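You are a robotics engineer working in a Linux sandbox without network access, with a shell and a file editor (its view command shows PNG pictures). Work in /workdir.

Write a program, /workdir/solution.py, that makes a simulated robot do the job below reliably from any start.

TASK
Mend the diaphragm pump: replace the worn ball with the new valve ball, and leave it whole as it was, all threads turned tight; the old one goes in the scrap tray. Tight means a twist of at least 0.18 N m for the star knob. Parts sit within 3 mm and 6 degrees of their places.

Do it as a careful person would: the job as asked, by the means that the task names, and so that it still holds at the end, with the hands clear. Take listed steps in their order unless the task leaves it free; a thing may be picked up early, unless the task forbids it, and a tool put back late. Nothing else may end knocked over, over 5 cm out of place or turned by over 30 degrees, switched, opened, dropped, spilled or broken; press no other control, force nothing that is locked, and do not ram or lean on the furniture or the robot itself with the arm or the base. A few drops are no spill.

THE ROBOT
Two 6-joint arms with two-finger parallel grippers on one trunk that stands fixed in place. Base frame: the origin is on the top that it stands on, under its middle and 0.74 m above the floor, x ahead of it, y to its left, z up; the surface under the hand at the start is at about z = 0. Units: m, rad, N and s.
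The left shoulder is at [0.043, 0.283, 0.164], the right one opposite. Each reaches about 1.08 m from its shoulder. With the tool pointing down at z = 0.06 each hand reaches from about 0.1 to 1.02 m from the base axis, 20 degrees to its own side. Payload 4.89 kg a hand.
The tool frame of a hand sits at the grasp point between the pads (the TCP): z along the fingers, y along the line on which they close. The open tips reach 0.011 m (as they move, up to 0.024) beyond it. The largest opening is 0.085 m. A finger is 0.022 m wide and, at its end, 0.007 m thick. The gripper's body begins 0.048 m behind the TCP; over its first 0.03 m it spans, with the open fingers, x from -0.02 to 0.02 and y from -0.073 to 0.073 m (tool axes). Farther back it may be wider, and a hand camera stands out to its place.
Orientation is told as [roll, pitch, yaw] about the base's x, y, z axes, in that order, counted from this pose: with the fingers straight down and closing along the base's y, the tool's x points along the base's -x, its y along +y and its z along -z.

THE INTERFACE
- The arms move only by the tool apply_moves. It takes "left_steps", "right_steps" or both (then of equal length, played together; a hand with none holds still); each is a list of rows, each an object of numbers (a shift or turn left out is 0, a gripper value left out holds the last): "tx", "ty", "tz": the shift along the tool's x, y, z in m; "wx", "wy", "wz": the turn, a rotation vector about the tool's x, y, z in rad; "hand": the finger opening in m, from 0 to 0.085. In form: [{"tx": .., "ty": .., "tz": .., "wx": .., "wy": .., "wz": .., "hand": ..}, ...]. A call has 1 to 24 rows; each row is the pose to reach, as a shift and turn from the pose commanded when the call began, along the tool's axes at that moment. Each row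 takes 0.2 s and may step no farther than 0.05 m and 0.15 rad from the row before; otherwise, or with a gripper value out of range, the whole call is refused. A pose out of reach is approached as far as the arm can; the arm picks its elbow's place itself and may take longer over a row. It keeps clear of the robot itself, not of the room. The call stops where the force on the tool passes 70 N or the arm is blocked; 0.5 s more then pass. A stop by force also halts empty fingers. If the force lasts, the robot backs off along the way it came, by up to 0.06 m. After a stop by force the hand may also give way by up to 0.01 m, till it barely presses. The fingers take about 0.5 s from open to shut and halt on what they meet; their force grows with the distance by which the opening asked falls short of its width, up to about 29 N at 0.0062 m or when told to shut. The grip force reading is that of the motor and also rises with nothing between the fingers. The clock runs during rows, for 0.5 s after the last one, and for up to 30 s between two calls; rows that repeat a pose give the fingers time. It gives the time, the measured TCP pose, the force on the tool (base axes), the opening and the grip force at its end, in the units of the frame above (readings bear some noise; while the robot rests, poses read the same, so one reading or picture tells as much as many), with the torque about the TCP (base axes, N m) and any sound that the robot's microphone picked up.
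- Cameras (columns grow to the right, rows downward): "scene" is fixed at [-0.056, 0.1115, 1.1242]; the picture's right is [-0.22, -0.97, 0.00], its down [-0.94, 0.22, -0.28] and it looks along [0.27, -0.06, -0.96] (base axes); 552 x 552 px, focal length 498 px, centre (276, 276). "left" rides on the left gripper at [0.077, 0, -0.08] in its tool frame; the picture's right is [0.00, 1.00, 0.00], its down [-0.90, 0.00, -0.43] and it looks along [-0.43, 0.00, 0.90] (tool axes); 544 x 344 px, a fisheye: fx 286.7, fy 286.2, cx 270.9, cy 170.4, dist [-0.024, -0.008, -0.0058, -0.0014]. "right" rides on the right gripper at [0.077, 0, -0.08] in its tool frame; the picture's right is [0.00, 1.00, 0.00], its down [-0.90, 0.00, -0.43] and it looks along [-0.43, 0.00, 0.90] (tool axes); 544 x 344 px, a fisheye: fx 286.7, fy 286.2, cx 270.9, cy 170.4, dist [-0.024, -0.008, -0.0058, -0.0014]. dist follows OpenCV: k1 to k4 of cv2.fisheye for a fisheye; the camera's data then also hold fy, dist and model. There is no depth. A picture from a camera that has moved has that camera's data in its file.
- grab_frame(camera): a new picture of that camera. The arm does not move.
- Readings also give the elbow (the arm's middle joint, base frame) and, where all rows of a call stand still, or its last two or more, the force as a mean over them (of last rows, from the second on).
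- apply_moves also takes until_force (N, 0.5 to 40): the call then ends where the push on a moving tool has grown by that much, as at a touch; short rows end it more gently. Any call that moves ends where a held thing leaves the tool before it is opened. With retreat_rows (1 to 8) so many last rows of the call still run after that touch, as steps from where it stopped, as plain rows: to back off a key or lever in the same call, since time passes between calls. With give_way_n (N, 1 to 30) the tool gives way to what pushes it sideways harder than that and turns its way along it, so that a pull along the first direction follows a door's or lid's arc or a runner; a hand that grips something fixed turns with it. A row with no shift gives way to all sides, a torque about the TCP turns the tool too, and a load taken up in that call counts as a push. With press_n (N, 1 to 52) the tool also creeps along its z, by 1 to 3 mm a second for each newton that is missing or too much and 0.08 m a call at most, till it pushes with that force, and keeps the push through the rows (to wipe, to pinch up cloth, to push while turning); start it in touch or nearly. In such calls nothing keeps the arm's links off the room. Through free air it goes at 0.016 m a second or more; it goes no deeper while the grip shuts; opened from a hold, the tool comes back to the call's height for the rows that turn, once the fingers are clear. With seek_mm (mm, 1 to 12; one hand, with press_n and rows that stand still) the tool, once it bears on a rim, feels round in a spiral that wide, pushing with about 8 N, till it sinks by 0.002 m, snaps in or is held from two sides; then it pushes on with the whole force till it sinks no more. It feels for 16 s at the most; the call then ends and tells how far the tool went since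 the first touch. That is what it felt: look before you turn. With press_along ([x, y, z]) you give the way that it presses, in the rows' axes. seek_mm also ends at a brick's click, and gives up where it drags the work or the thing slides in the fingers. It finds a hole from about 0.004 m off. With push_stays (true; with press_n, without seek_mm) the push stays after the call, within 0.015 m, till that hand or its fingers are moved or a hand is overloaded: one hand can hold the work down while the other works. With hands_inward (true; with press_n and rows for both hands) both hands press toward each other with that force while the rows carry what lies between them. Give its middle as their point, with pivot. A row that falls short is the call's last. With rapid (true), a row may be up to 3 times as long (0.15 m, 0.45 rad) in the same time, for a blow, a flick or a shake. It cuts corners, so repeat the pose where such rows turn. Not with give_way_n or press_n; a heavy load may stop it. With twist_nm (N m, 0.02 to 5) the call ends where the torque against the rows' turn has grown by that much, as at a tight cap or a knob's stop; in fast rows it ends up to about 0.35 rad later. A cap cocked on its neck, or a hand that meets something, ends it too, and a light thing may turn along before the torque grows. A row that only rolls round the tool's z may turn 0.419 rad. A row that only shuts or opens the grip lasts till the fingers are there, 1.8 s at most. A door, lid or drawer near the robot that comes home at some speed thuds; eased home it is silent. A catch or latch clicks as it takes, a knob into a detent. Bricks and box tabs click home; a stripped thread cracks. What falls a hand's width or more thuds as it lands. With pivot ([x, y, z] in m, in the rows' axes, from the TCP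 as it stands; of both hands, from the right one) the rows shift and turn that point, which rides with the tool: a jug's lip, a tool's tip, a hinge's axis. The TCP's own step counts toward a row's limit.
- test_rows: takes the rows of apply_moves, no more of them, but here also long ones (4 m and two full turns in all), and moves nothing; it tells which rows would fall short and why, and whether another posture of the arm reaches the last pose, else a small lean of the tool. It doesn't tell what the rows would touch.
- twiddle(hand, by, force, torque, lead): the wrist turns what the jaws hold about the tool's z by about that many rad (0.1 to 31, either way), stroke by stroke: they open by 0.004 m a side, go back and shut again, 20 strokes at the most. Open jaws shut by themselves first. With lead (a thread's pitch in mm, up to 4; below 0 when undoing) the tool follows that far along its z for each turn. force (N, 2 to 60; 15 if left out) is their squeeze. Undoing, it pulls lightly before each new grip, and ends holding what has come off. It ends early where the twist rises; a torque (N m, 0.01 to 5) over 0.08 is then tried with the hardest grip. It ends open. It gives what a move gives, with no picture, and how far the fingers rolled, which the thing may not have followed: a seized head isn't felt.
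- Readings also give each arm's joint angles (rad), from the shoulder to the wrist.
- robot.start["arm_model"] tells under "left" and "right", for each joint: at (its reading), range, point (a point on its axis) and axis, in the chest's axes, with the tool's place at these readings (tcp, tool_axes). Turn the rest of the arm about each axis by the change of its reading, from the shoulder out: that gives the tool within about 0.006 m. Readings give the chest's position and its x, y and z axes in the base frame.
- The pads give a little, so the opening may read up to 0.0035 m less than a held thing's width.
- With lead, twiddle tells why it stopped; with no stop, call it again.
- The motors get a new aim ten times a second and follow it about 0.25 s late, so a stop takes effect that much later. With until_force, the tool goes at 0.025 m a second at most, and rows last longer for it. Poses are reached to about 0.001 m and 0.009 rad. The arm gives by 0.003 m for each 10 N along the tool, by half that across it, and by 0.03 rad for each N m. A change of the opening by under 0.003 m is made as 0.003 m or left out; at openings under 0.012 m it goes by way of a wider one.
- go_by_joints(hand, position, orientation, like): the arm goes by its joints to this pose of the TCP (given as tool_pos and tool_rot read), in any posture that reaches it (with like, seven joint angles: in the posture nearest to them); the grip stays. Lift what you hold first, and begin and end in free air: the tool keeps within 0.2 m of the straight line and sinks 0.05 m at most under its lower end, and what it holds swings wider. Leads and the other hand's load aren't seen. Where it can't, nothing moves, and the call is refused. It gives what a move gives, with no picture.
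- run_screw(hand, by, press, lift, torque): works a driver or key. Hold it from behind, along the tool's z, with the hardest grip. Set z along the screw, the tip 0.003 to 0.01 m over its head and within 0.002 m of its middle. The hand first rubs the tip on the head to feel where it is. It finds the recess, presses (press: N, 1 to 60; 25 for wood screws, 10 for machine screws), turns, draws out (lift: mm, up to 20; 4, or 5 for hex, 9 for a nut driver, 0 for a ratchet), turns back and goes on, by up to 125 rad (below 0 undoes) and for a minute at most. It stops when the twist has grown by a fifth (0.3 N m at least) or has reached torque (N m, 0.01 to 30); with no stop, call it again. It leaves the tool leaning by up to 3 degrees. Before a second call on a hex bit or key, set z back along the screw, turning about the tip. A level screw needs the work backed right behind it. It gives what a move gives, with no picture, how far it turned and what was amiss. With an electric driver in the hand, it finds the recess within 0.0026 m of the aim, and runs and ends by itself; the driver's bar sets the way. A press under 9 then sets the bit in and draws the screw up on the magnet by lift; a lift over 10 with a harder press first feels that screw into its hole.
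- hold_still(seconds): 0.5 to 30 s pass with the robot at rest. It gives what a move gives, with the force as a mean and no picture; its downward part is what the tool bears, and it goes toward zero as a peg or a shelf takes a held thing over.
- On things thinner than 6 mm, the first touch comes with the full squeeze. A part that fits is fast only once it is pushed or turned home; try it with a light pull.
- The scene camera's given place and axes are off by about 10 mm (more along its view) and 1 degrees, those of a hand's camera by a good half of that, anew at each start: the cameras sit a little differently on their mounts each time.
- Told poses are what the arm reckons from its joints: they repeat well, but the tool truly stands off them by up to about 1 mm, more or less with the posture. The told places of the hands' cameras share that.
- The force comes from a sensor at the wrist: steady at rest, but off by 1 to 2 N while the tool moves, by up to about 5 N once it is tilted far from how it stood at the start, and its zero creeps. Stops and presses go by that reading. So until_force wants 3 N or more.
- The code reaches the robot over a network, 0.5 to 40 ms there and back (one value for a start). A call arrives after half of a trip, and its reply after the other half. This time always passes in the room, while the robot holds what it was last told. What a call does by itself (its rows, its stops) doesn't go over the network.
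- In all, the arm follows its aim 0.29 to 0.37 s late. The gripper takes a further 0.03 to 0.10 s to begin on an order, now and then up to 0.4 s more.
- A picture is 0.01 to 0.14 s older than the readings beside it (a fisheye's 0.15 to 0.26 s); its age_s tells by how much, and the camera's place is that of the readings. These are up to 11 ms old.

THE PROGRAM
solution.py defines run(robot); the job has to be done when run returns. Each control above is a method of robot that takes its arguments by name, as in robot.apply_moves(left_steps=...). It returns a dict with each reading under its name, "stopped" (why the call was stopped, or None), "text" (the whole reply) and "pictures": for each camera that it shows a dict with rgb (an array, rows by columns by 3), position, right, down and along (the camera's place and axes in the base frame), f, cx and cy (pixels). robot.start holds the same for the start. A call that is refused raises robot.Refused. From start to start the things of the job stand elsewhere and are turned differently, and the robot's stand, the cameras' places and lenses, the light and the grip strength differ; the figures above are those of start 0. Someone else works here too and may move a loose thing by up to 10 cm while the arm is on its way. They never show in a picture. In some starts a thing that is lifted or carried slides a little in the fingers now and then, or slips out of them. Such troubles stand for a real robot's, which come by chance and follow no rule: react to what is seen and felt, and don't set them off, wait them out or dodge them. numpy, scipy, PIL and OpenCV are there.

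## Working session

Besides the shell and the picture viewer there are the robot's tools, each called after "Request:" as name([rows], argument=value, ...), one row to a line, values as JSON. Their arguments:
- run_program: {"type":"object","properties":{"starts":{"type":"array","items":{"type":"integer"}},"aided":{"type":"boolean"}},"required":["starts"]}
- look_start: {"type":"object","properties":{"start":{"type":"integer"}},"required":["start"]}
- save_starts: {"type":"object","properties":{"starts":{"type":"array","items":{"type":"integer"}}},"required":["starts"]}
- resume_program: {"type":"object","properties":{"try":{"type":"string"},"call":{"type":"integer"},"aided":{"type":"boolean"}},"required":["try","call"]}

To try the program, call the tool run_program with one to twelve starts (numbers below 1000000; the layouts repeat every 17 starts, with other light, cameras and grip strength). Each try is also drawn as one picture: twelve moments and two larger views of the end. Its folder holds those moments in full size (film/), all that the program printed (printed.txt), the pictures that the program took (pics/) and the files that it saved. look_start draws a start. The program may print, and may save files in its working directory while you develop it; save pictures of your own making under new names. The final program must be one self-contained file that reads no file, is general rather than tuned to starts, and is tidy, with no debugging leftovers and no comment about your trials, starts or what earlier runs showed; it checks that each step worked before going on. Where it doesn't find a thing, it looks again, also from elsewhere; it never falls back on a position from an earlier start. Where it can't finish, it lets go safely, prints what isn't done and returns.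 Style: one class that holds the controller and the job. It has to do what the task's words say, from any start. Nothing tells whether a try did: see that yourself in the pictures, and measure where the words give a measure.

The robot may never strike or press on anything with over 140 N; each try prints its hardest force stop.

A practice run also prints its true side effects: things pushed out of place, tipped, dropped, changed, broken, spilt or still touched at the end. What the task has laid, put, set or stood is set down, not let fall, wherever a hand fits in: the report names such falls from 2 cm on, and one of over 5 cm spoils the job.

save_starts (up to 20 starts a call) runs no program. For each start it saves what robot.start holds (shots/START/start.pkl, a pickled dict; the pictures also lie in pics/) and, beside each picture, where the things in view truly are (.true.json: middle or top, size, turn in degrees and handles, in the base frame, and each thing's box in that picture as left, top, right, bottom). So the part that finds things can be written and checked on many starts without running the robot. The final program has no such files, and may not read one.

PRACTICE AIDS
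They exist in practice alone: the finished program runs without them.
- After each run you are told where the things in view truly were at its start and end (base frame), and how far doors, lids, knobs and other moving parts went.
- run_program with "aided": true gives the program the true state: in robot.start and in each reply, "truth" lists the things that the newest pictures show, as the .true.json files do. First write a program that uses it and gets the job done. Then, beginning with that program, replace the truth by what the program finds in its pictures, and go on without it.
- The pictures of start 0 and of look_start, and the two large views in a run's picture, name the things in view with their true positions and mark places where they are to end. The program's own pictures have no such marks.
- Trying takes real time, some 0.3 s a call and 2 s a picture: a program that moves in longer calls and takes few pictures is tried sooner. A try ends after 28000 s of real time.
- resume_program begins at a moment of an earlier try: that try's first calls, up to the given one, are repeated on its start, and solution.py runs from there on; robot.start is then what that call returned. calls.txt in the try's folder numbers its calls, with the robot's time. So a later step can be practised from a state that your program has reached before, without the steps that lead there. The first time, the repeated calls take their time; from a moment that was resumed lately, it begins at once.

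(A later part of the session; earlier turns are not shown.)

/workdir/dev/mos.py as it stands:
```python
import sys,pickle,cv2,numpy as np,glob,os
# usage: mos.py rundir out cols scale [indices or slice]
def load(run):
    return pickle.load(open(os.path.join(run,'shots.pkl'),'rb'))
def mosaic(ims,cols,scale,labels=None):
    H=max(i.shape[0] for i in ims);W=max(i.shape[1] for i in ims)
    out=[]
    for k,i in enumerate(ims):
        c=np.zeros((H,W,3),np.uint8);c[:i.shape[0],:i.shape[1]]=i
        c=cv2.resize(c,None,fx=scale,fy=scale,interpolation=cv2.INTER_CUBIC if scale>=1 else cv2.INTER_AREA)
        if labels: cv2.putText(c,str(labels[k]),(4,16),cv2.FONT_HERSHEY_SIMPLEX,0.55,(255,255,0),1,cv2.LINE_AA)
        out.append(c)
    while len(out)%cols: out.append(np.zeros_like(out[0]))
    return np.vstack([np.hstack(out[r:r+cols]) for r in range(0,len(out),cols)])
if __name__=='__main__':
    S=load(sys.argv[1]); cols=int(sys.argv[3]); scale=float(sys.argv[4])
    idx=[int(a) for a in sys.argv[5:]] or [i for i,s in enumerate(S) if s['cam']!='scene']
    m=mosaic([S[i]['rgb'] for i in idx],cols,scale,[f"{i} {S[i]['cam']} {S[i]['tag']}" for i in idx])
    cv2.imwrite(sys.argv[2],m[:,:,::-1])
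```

View /workdir/v/a.png

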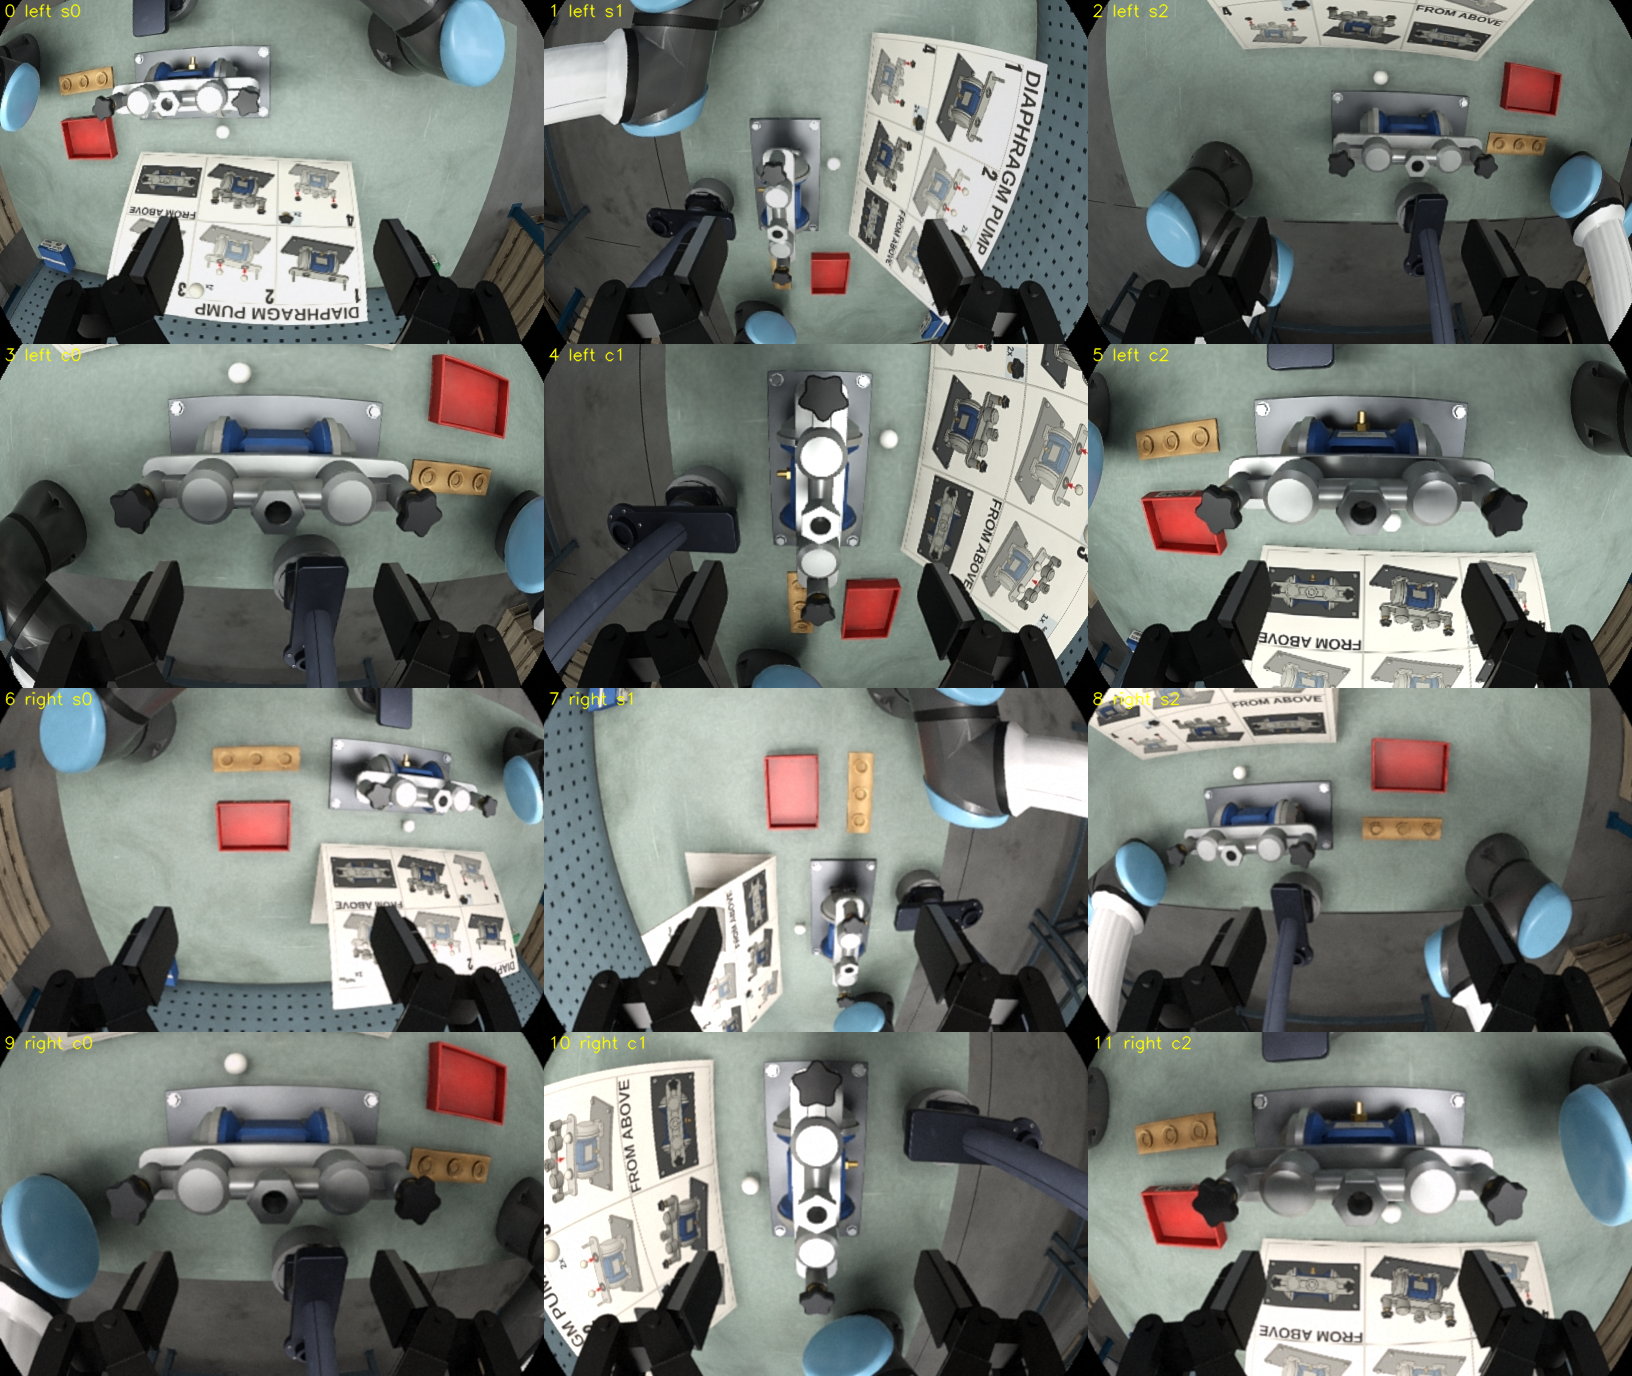

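View /workdir/v/b.png

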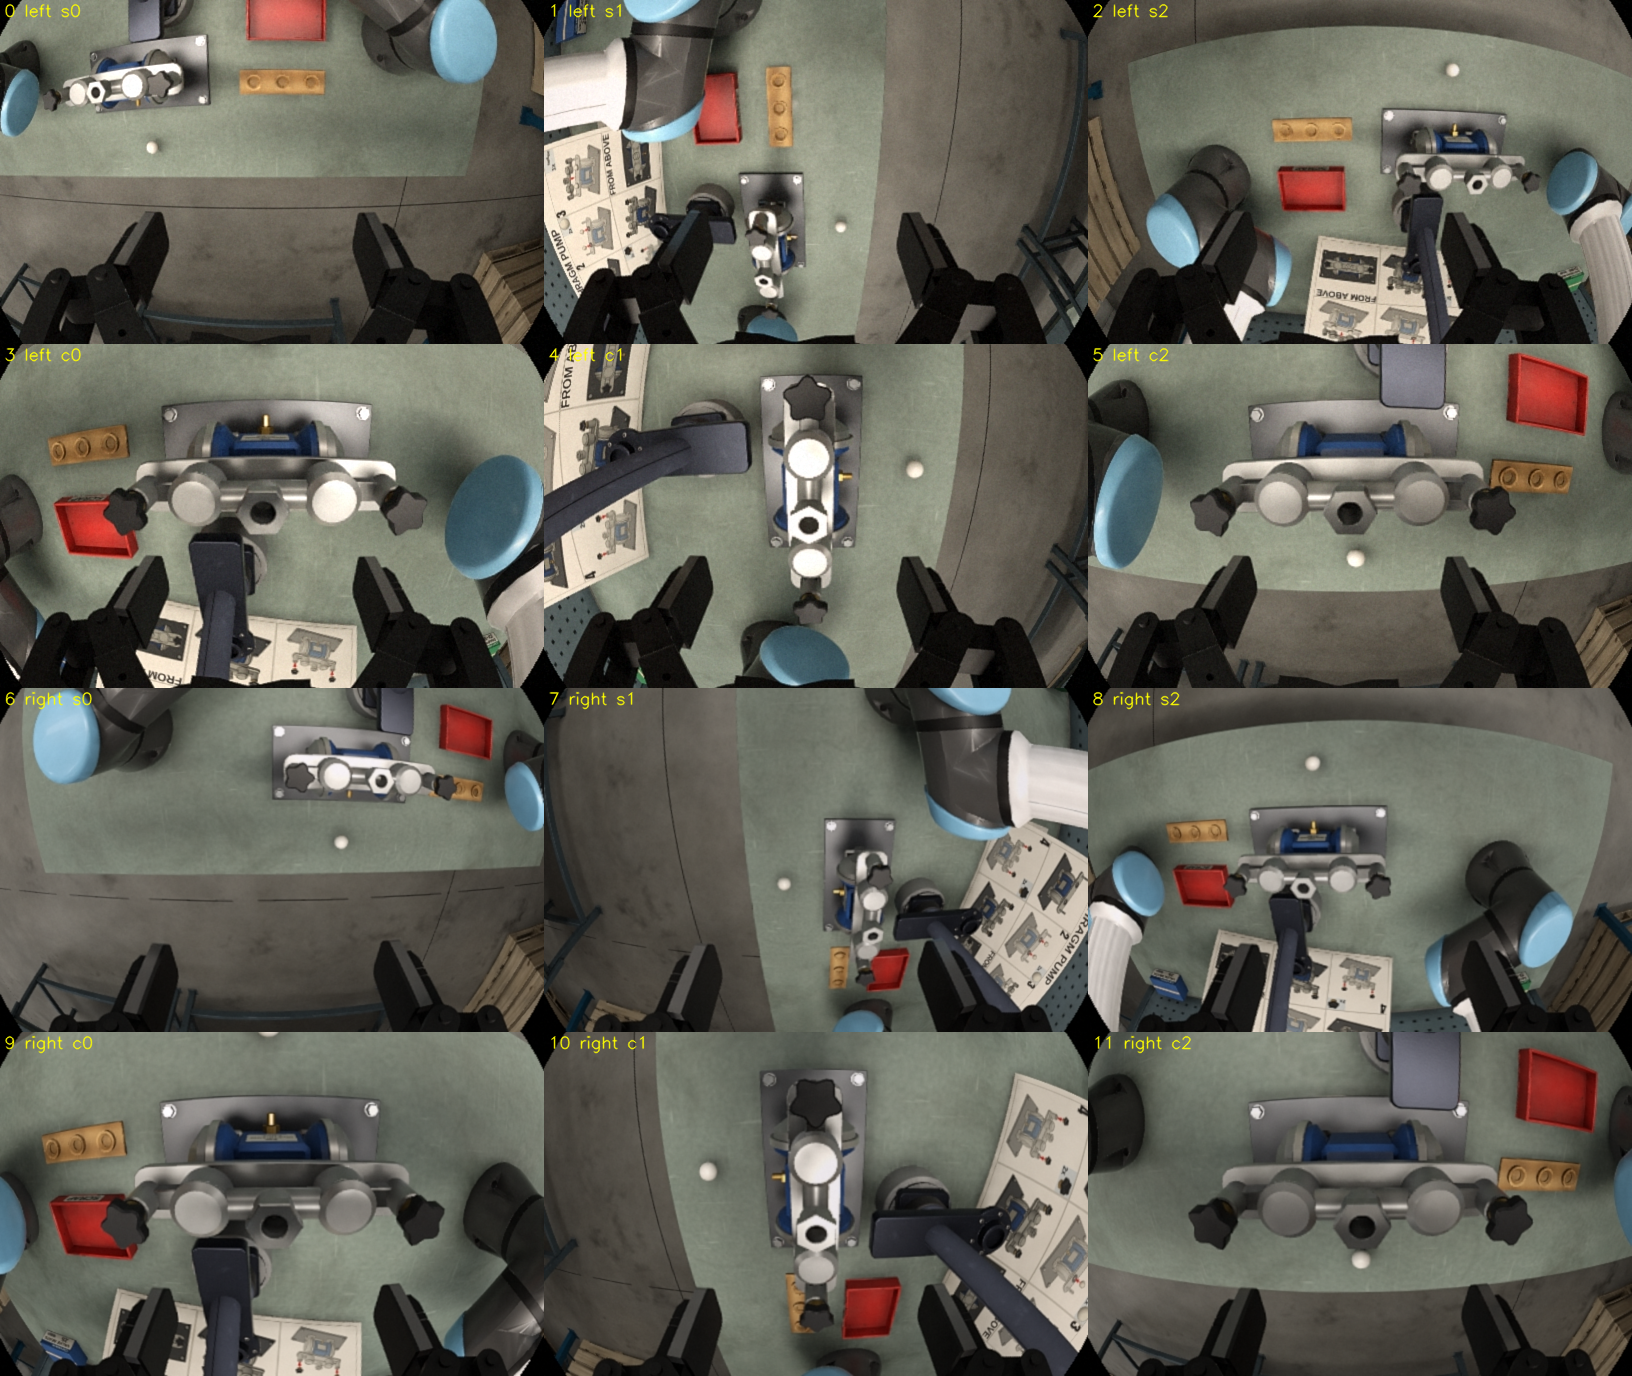

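View /workdir/v/c.png

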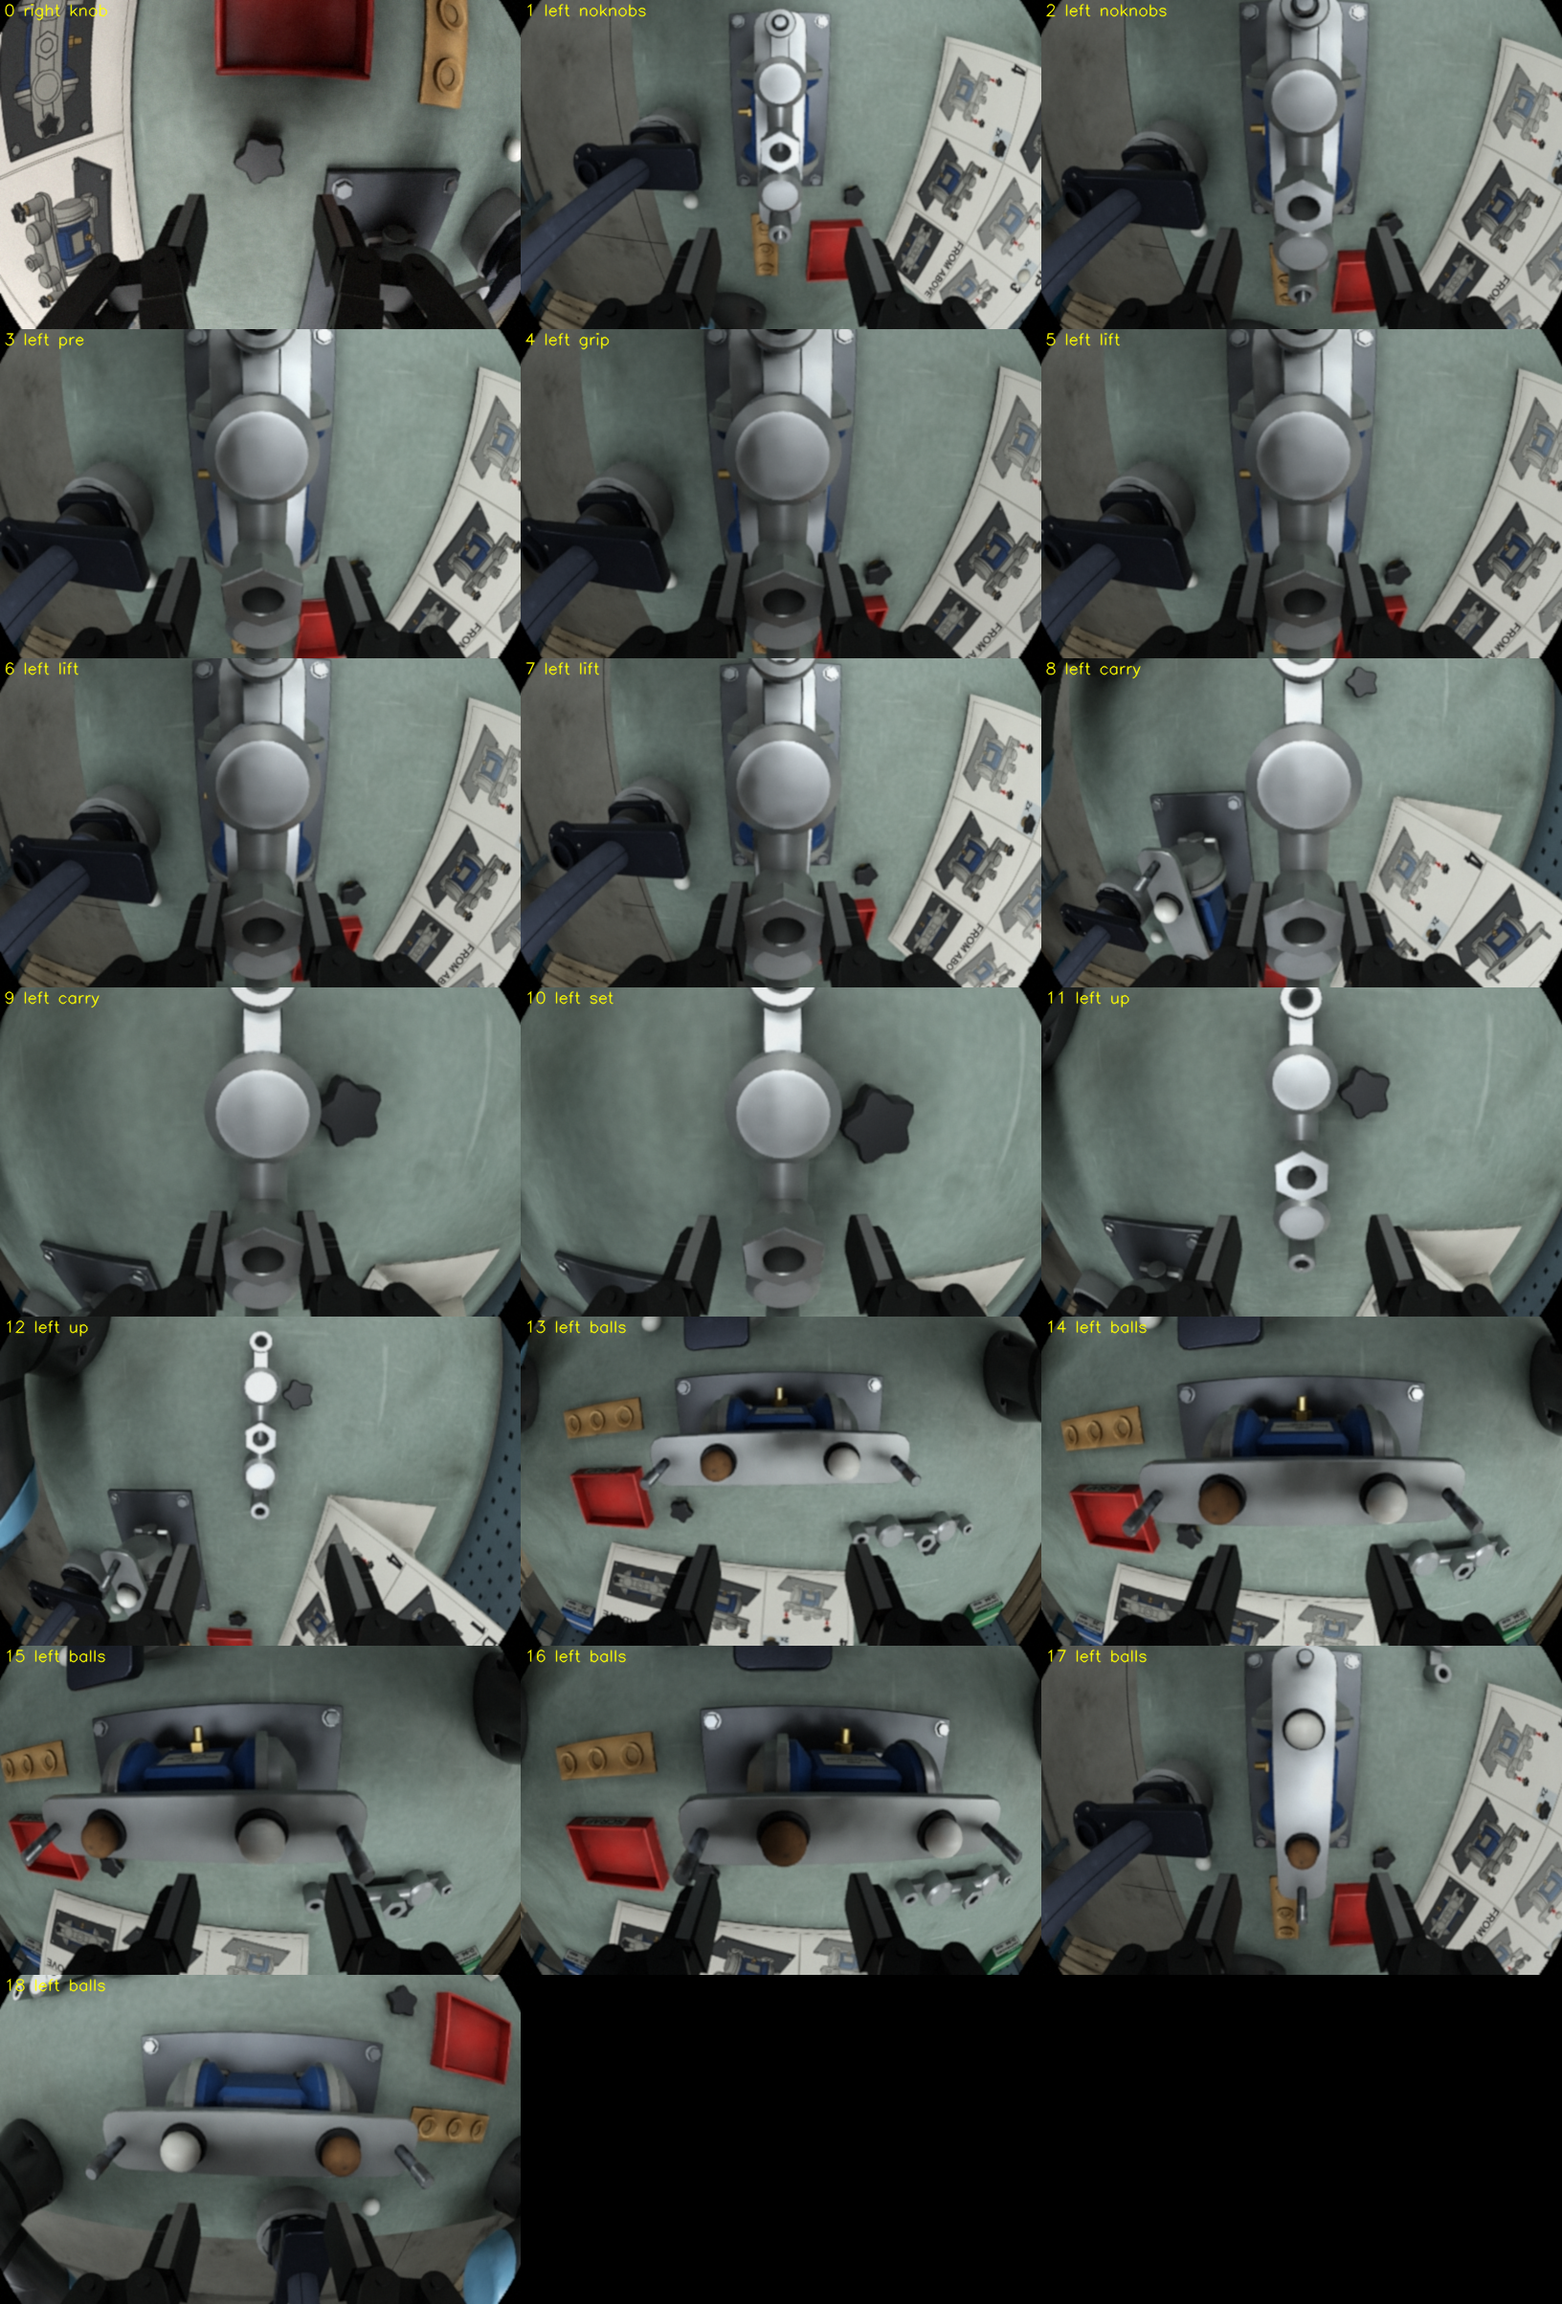

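```bash
cd /workdir && cat > v/t.py <<'E'
import sys; sys.path.insert(0,'dev')
from mos import *; from cam import *
S=load('runs/011_start1')
a=cv2.rotate(S[0]['rgb'][140:335,95:380],cv2.ROTATE_180)
b=cv2.rotate(S[1]['rgb'][20:330,290:520],cv2.ROTATE_90_COUNTERCLOCKWISE)
m=mosaic([a,b],1,4)
cv2.imwrite('v/a.png',m[:,:,::-1])
E
python3 v/t.py; cat runs/006_start0/printed.txt | head -60
```

```text
move right [ 0.1646 -0.0472  0.2397] err [ 0.   0.1 -0.4] [-0.11 -0.    0.18] stop None F [0.1, -0.2, -0.5] w 0.0336 q [0.944, -0.279, 0.0, 2.084, 1.803, 1.573, -0.628] t 379.6
move right [ 0.28 -0.09  0.24] err [ 0.6 -0.3 -0.1] [-0.    0.11  0.11] stop None F [-0.2, -0.4, 0.1] w 0.0336 q [0.637, -0.253, 0.0, 2.065, 1.808, 1.571, -0.937] t 381.8
move right [ 0.28  -0.09   0.045] err [ 0.2  0.7 -0.1] [0. 0. 0.] stop None F [-0.2, -0.6, 0.0] w 0.0336 q [0.639, 0.056, 0.0, 2.391, 2.443, 1.571, -0.935] t 383.4
move right [ 0.28  -0.09   0.015] err [ 0.   0.6 15.4] [0. 0. 0.] stop stopped in row 12 (right hand): the force on the tool changed by as much as was asked; the commanded pose now lies on the row's line, as far along as the tool got F [0.2, -0.4, 1.3] w 0.0336 q [0.639, 0.096, 0.0, 2.407, 2.499, 1.571, -0.935] t 386.4
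grip right 0.05 -> 0.0499 0.0 F [0.2, -0.4, 0.8] T [0.06, 0.0, 0.01] None
move right [ 0.28 -0.09  0.1 ] err [-0.2 -0.5  0.2] [ 0.12 -0.11 -0.11] stop None F [-0.1, -0.8, 0.0] w 0.0499 q [0.637, -0.077, 0.0, 2.325, 2.246, 1.571, -0.937] t 388.6
move right [ 0.28 -0.2   0.3 ] err [ 0.1  0.3 -0.3] [0.   0.   0.11] stop None F [-0.2, 0.0, -0.2] w 0.0499 q [0.342, -0.518, 0.0, 2.068, 1.548, 1.571, -1.234] t 390.5
move left [0.165 0.05  0.3  ] err [-0.3  0.1 -0.2] [ 0.29 -0.29 -0.24] stop None F [0.3, 0.4, -0.2] w 0.0552 q [0.944, -0.311, 0.0, 1.95, 1.637, 1.578, -0.63] t 393.8
move left [0.165 0.05  0.22 ] err [ 0.1 -0.1  0.1] [-0.12  0.4   0.27] stop None F [0.6, 0.4, 0.6] w 0.0552 q [0.934, -0.274, 0.0, 2.131, 1.854, 1.564, -0.632] t 394.9
move left [0.165 0.05  0.178] err [ 0.  -0.6  0. ] [-0.29 -0.11 -0.18] stop None F [0.2, 0.5, 0.3] w 0.0552 q [0.937, -0.236, 0.0, 2.222, 1.991, 1.569, -0.635] t 396.0
grip left 0.0 -> 0.0296 28.8 F [-0.2, 1.0, 0.7] T [-0.06, 0.04, 0.02] None
    T valve ball [0.023, -0.101, 0.013] [0.025, 0.025, 0.025] yaw 16.0 tilt 0 [0.0, 0.025]
    T outlet manifold [0.165, 0.05, 0.149] [0.22, 0.042, 0.054] yaw -90.0 tilt 0 [0.122, 0.176]
    T star knob [0.36, 0.301, 0.011] [0.033, 0.035, 0.022] yaw -179.0 tilt 0 [0.0, 0.022]
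    T star knob [0.279, -0.088, 0.011] [0.033, 0.035, 0.022] yaw 77.0 tilt 0 [0.0, 0.022]
move left [0.165 0.05  0.183] err [ 0.   0.  -1.3] [ 0.   -0.11  0.1 ] stop None F [-0.6, -3.3, -4.9] w 0.0296 q [0.939, -0.239, 0.0, 2.211, 1.974, 1.573, -0.628] t 398.9
clock: 400.4 | left_tool_pos: [0.165, 0.05, 0.1817] | left_tool_rot: [0.002, 0.0, -1.569] | left_force: [-0.6, -3.3, -4.9] | left_mean force: [-0.64, -3.43, -4.88] | left_ft_torque: [-0.09, 0.06, -0.13] | left_gripper_width: 0.0296 | left_gripper_force: 29.0 | left_joint angles: [0.939, -0.239, 0.0, 2.211, 1.974, 1.573, -0.628] | stops so far: 1, the hardest at 70 N
    T valve ball [0.023, -0.101, 0.013] [0.025, 0.025, 0.025] yaw 16.0 tilt 0 [0.0, 0.025]
    T outlet manifold [0.165, 0.051, 0.153] [0.22, 0.042, 0.054] yaw -90.0 tilt 0 [0.125, 0.18]
    T star knob [0.36, 0.301, 0.011] [0.033, 0.035, 0.022] yaw -179.0 tilt 0 [0.0, 0.022]
    T star knob [0.279, -0.088, 0.011] [0.033, 0.035, 0.022] yaw 77.0 tilt 0 [0.0, 0.022]
move left [0.165 0.05  0.2  ] err [0.1 0.1 1.2] [0.23 0.17 0.22] stop None F [0.7, 0.2, -3.5] w 0.0296 q [0.937, -0.257, 0.0, 2.168, 1.908, 1.569, -0.63] t 402.2
clock: 403.7 | left_tool_pos: [0.1651, 0.0501, 0.2013] | left_tool_rot: [-0.003, 0.004, -1.567] | left_force: [0.6, 0.5, -3.7] | left_mean force: [0.59, 0.22, -3.74] | left_ft_torque: [-0.13, 0.04, -0.03] | left_gripper_width: 0.0296 | left_gripper_force: 29.4 | left_joint angles: [0.937, -0.257, 0.0, 2.168, 1.906, 1.569, -0.63] | stops so far: 1, the hardest at 70 N
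    T valve ball [0.023, -0.101, 0.013] [0.025, 0.025, 0.025] yaw 16.0 tilt 0 [0.0, 0.025]
    T outlet manifold [0.165, 0.051, 0.172] [0.22, 0.042, 0.054] yaw -90.0 tilt 0 [0.145, 0.2]
    T star knob [0.36, 0.301, 0.011] [0.033, 0.035, 0.022] yaw -179.0 tilt 0 [0.0, 0.022]
    T star knob [0.279, -0.088, 0.011] [0.033, 0.035, 0.022] yaw 77.0 tilt 0 [0.0, 0.022]
move left [0.165 0.05  0.24 ] err [-0.2  0.4  0.2] [ 0.23 -0.11 -0.13] stop None F [0.1, 0.7, -3.7] w 0.0296 q [0.941, -0.288, 0.0, 2.089, 1.798, 1.574, -0.634] t 406.4
clock: 407.9 | left_tool_pos: [0.1648, 0.0503, 0.2401] | left_tool_rot: [0.002, 0.004, -1.573] | left_force: [0.2, 0.4, -3.7] | left_mean force: [0.03, 0.56, -3.71] | left_ft_torque: [-0.06, 0.01, -0.01] | left_gripper_width: 0.0296 | left_gripper_force: 29.0 | left_joint angles: [0.941, -0.288, 0.0, 2.089, 1.799, 1.574, -0.634] | stops so far: 1, the hardest at 70 N
    T valve ball [0.023, -0.101, 0.013] [0.025, 0.025, 0.025] yaw 16.0 tilt 0 [0.0, 0.025]
    T outlet manifold [0.165, 0.051, 0.211] [0.22, 0.042, 0.054] yaw -90.0 tilt 0 [0.184, 0.238]
    T star knob [0.36, 0.301, 0.011] [0.033, 0.035, 0.022] yaw -179.0 tilt 0 [0.0, 0.022]
    T star knob [0.279, -0.088, 0.011] [0.033, 0.035, 0.022] yaw 77.0 tilt 0 [0.0, 0.022]
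move left [0.3  0.2  0.24] err [ 0.2 -0.1 -0.8] [ 0.23 -0.   -0.13] stop None F [-0.4, 0.1, -3.4] w 0.0296 q [0.321, -0.463, 0.0, 2.196, 1.733, 1.574, -1.253] t 409.8
move left [0.32 0.26 0.07] err [-0.1 -1.6 -0.6] [-0.23 -0.11 -0.13] stop None F [0.0, 0.5, -2.5] w 0.0296 q [0.099, -0.283, 0.0, 2.581, 2.302, 1.567, -1.473] t 411.6
move left [0.32 0.26 0.05] err [-0.1 -0.3  6.4] [ 0.    0.11 -0.  ] stop stopped in row 12 (left hand): the force on the tool changed by as much as was asked; the commanded pose now lies on the row's line, as far along as the tool got F [0.4, 0.5, -1.9] w 0.0296 q [0.096, -0.243, 0.0, 2.602, 2.36, 1.567, -1.477] t 414.5
grip left 0.055 -> 0.0557 0.1 F [0.3, 0.3, 0.2] T [-0.06, 0.03, 0.02] None
    T valve ball [0.023, -0.101, 0.013] [0.025, 0.025, 0.025] yaw 16.0 tilt 0 [0.0, 0.025]
    T outlet manifold [0.32, 0.26, 0.027] [0.22, 0.042, 0.054] yaw -90.0 tilt 0 [0.0, 0.054]
    T star knob [0.36, 0.301, 0.011] [0.033, 0.035, 0.022] yaw -179.0 tilt 0 [0.0, 0.022]
    T star knob [0.279, -0.088, 0.011] [0.033, 0.035, 0.022] yaw 77.0 tilt 0 [0.0, 0.022]
move left [0.32 0.26 0.12] err [ 0.3  0.3 -0.1] [-0.23 -0.11 -0.13] stop None F [-0.2, 0.0, -0.4] w 0.0557 q [0.093, -0.405, 0.0, 2.491, 2.086, 1.567, -1.478] t 416.7
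move left [0.32 0.26 0.25] err [0.  0.4 0. ] [-0.17  0.06  0.5 ] stop None F [0.1, 0.7, -0.1] w 0.0557 q [0.093, -0.534, 0.0, 2.201, 1.667, 1.567, -1.47] t 418.3
move left [0.165 0.05  0.26 ] err [-0.5 -0.1 -0.9] [ 0.23  0.11 -0.  ] stop None F [0.2, 0.8, 0.1] w 0.0557 q [0.941, -0.297, 0.0, 2.046, 1.745, 1.573, 0.939] t 421.6
    T valve ball [0.165, 0.1, 0.133] [0.025, 0.025, 0.025] yaw -90.0 tilt 0 [0.12, 0.145]
    T valve ball [0.023, -0.101, 0.013] [0.025, 0.025, 0.025] yaw 16.0 tilt 0 [0.0, 0.025]
    T outlet manifold [0.32, 0.26, 0.027] [0.22, 0.042, 0.054] yaw -90.0 tilt 0 [0.0, 0.054]
    T star knob [0.36, 0.301, 0.011] [0.033, 0.035, 0.022] yaw -179.0 tilt 0 [0.0, 0.022]
    T star knob [0.279, -0.088, 0.011] [0.033, 0.035, 0.022] yaw 77.0 tilt 0 [0.0, 0.022]
    T worn ball [0.165, 0.0, 0.133] [0.025, 0.025, 0.025] yaw -90.0 tilt 0 [0.12, 0.145]
move left [0.165 0.05  0.2  ] err [-0.5 -0.1  0.2] [ 0.23  0.23 -0.06] stop None F [0.4, 0.4, 0.5] w 0.0557 q [0.939, -0.255, 0.0, 2.171, 1.913, 1.571, 0.937] t 422.7
move left [0.165 0.102 0.19 ] err [ 0.9  0.3 -0.2] [-0.17 -0.29 -0.12] stop None F [0.1, 0.0, 0.4] w 0.0557 q [0.84, -0.401, 0.0, 2.293, 1.899, 1.573, 0.838] t 423.8
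move left [ 0.165 -0.002  0.19 ] err [-0.7  0.   0.2] [ 0.    0.23 -0.11] stop None F [0.3, 0.4, 0.0] w 0.0557 q [1.014, -0.11, 0.0, 2.084, 1.972, 1.569, 1.012] t 425.1
move left [ 0.165 -0.002  0.25 ] err [ 0.2  0.  -0.3] [-0.29 -0.29 -0.12] stop None F [0.3, 0.5, 0.0] w 0.0557 q [1.014, -0.162, 0.0, 1.972, 1.817, 1.573, 1.014] t 426.3
move left [0.165 0.05  0.25 ] err [-0.4 -0.2  0.5] [0.11 0.   0.27] stop None F [0.3, 0.0, 0.3] w 0.0557 q [0.939, -0.293, 0.0, 2.065, 1.77, 1.571, -0.625] t 429.6
move left [0.165 0.05  0.21 ] err [-0.2 -0.1  0. ] [ 0.11  0.12 -0.05] stop None F [0.4, 1.0, 0.9] w 0.0557 q [0.939, -0.265, 0.0, 2.152, 1.885, 1.571, -2.171] t 432.7
    T valve ball [0.165, 0.1, 0.133] [0.025, 0.025, 0.025] yaw -90.0 tilt 0 [0.12, 0.145]
    T valve ball [0.023, -0.101, 0.013] [0.025, 0.025, 0.025] yaw 16.0 tilt 0 [0.0, 0.025]
    T outlet manifold [0.32, 0.26, 0.027] [0.22, 0.042, 0.054] yaw -90.0 tilt 0 [0.0, 0.054]
    T star knob [0.36, 0.301, 0.011] [0.033, 0.035, 0.022] yaw -179.0 tilt 0 [0.0, 0.022]
```

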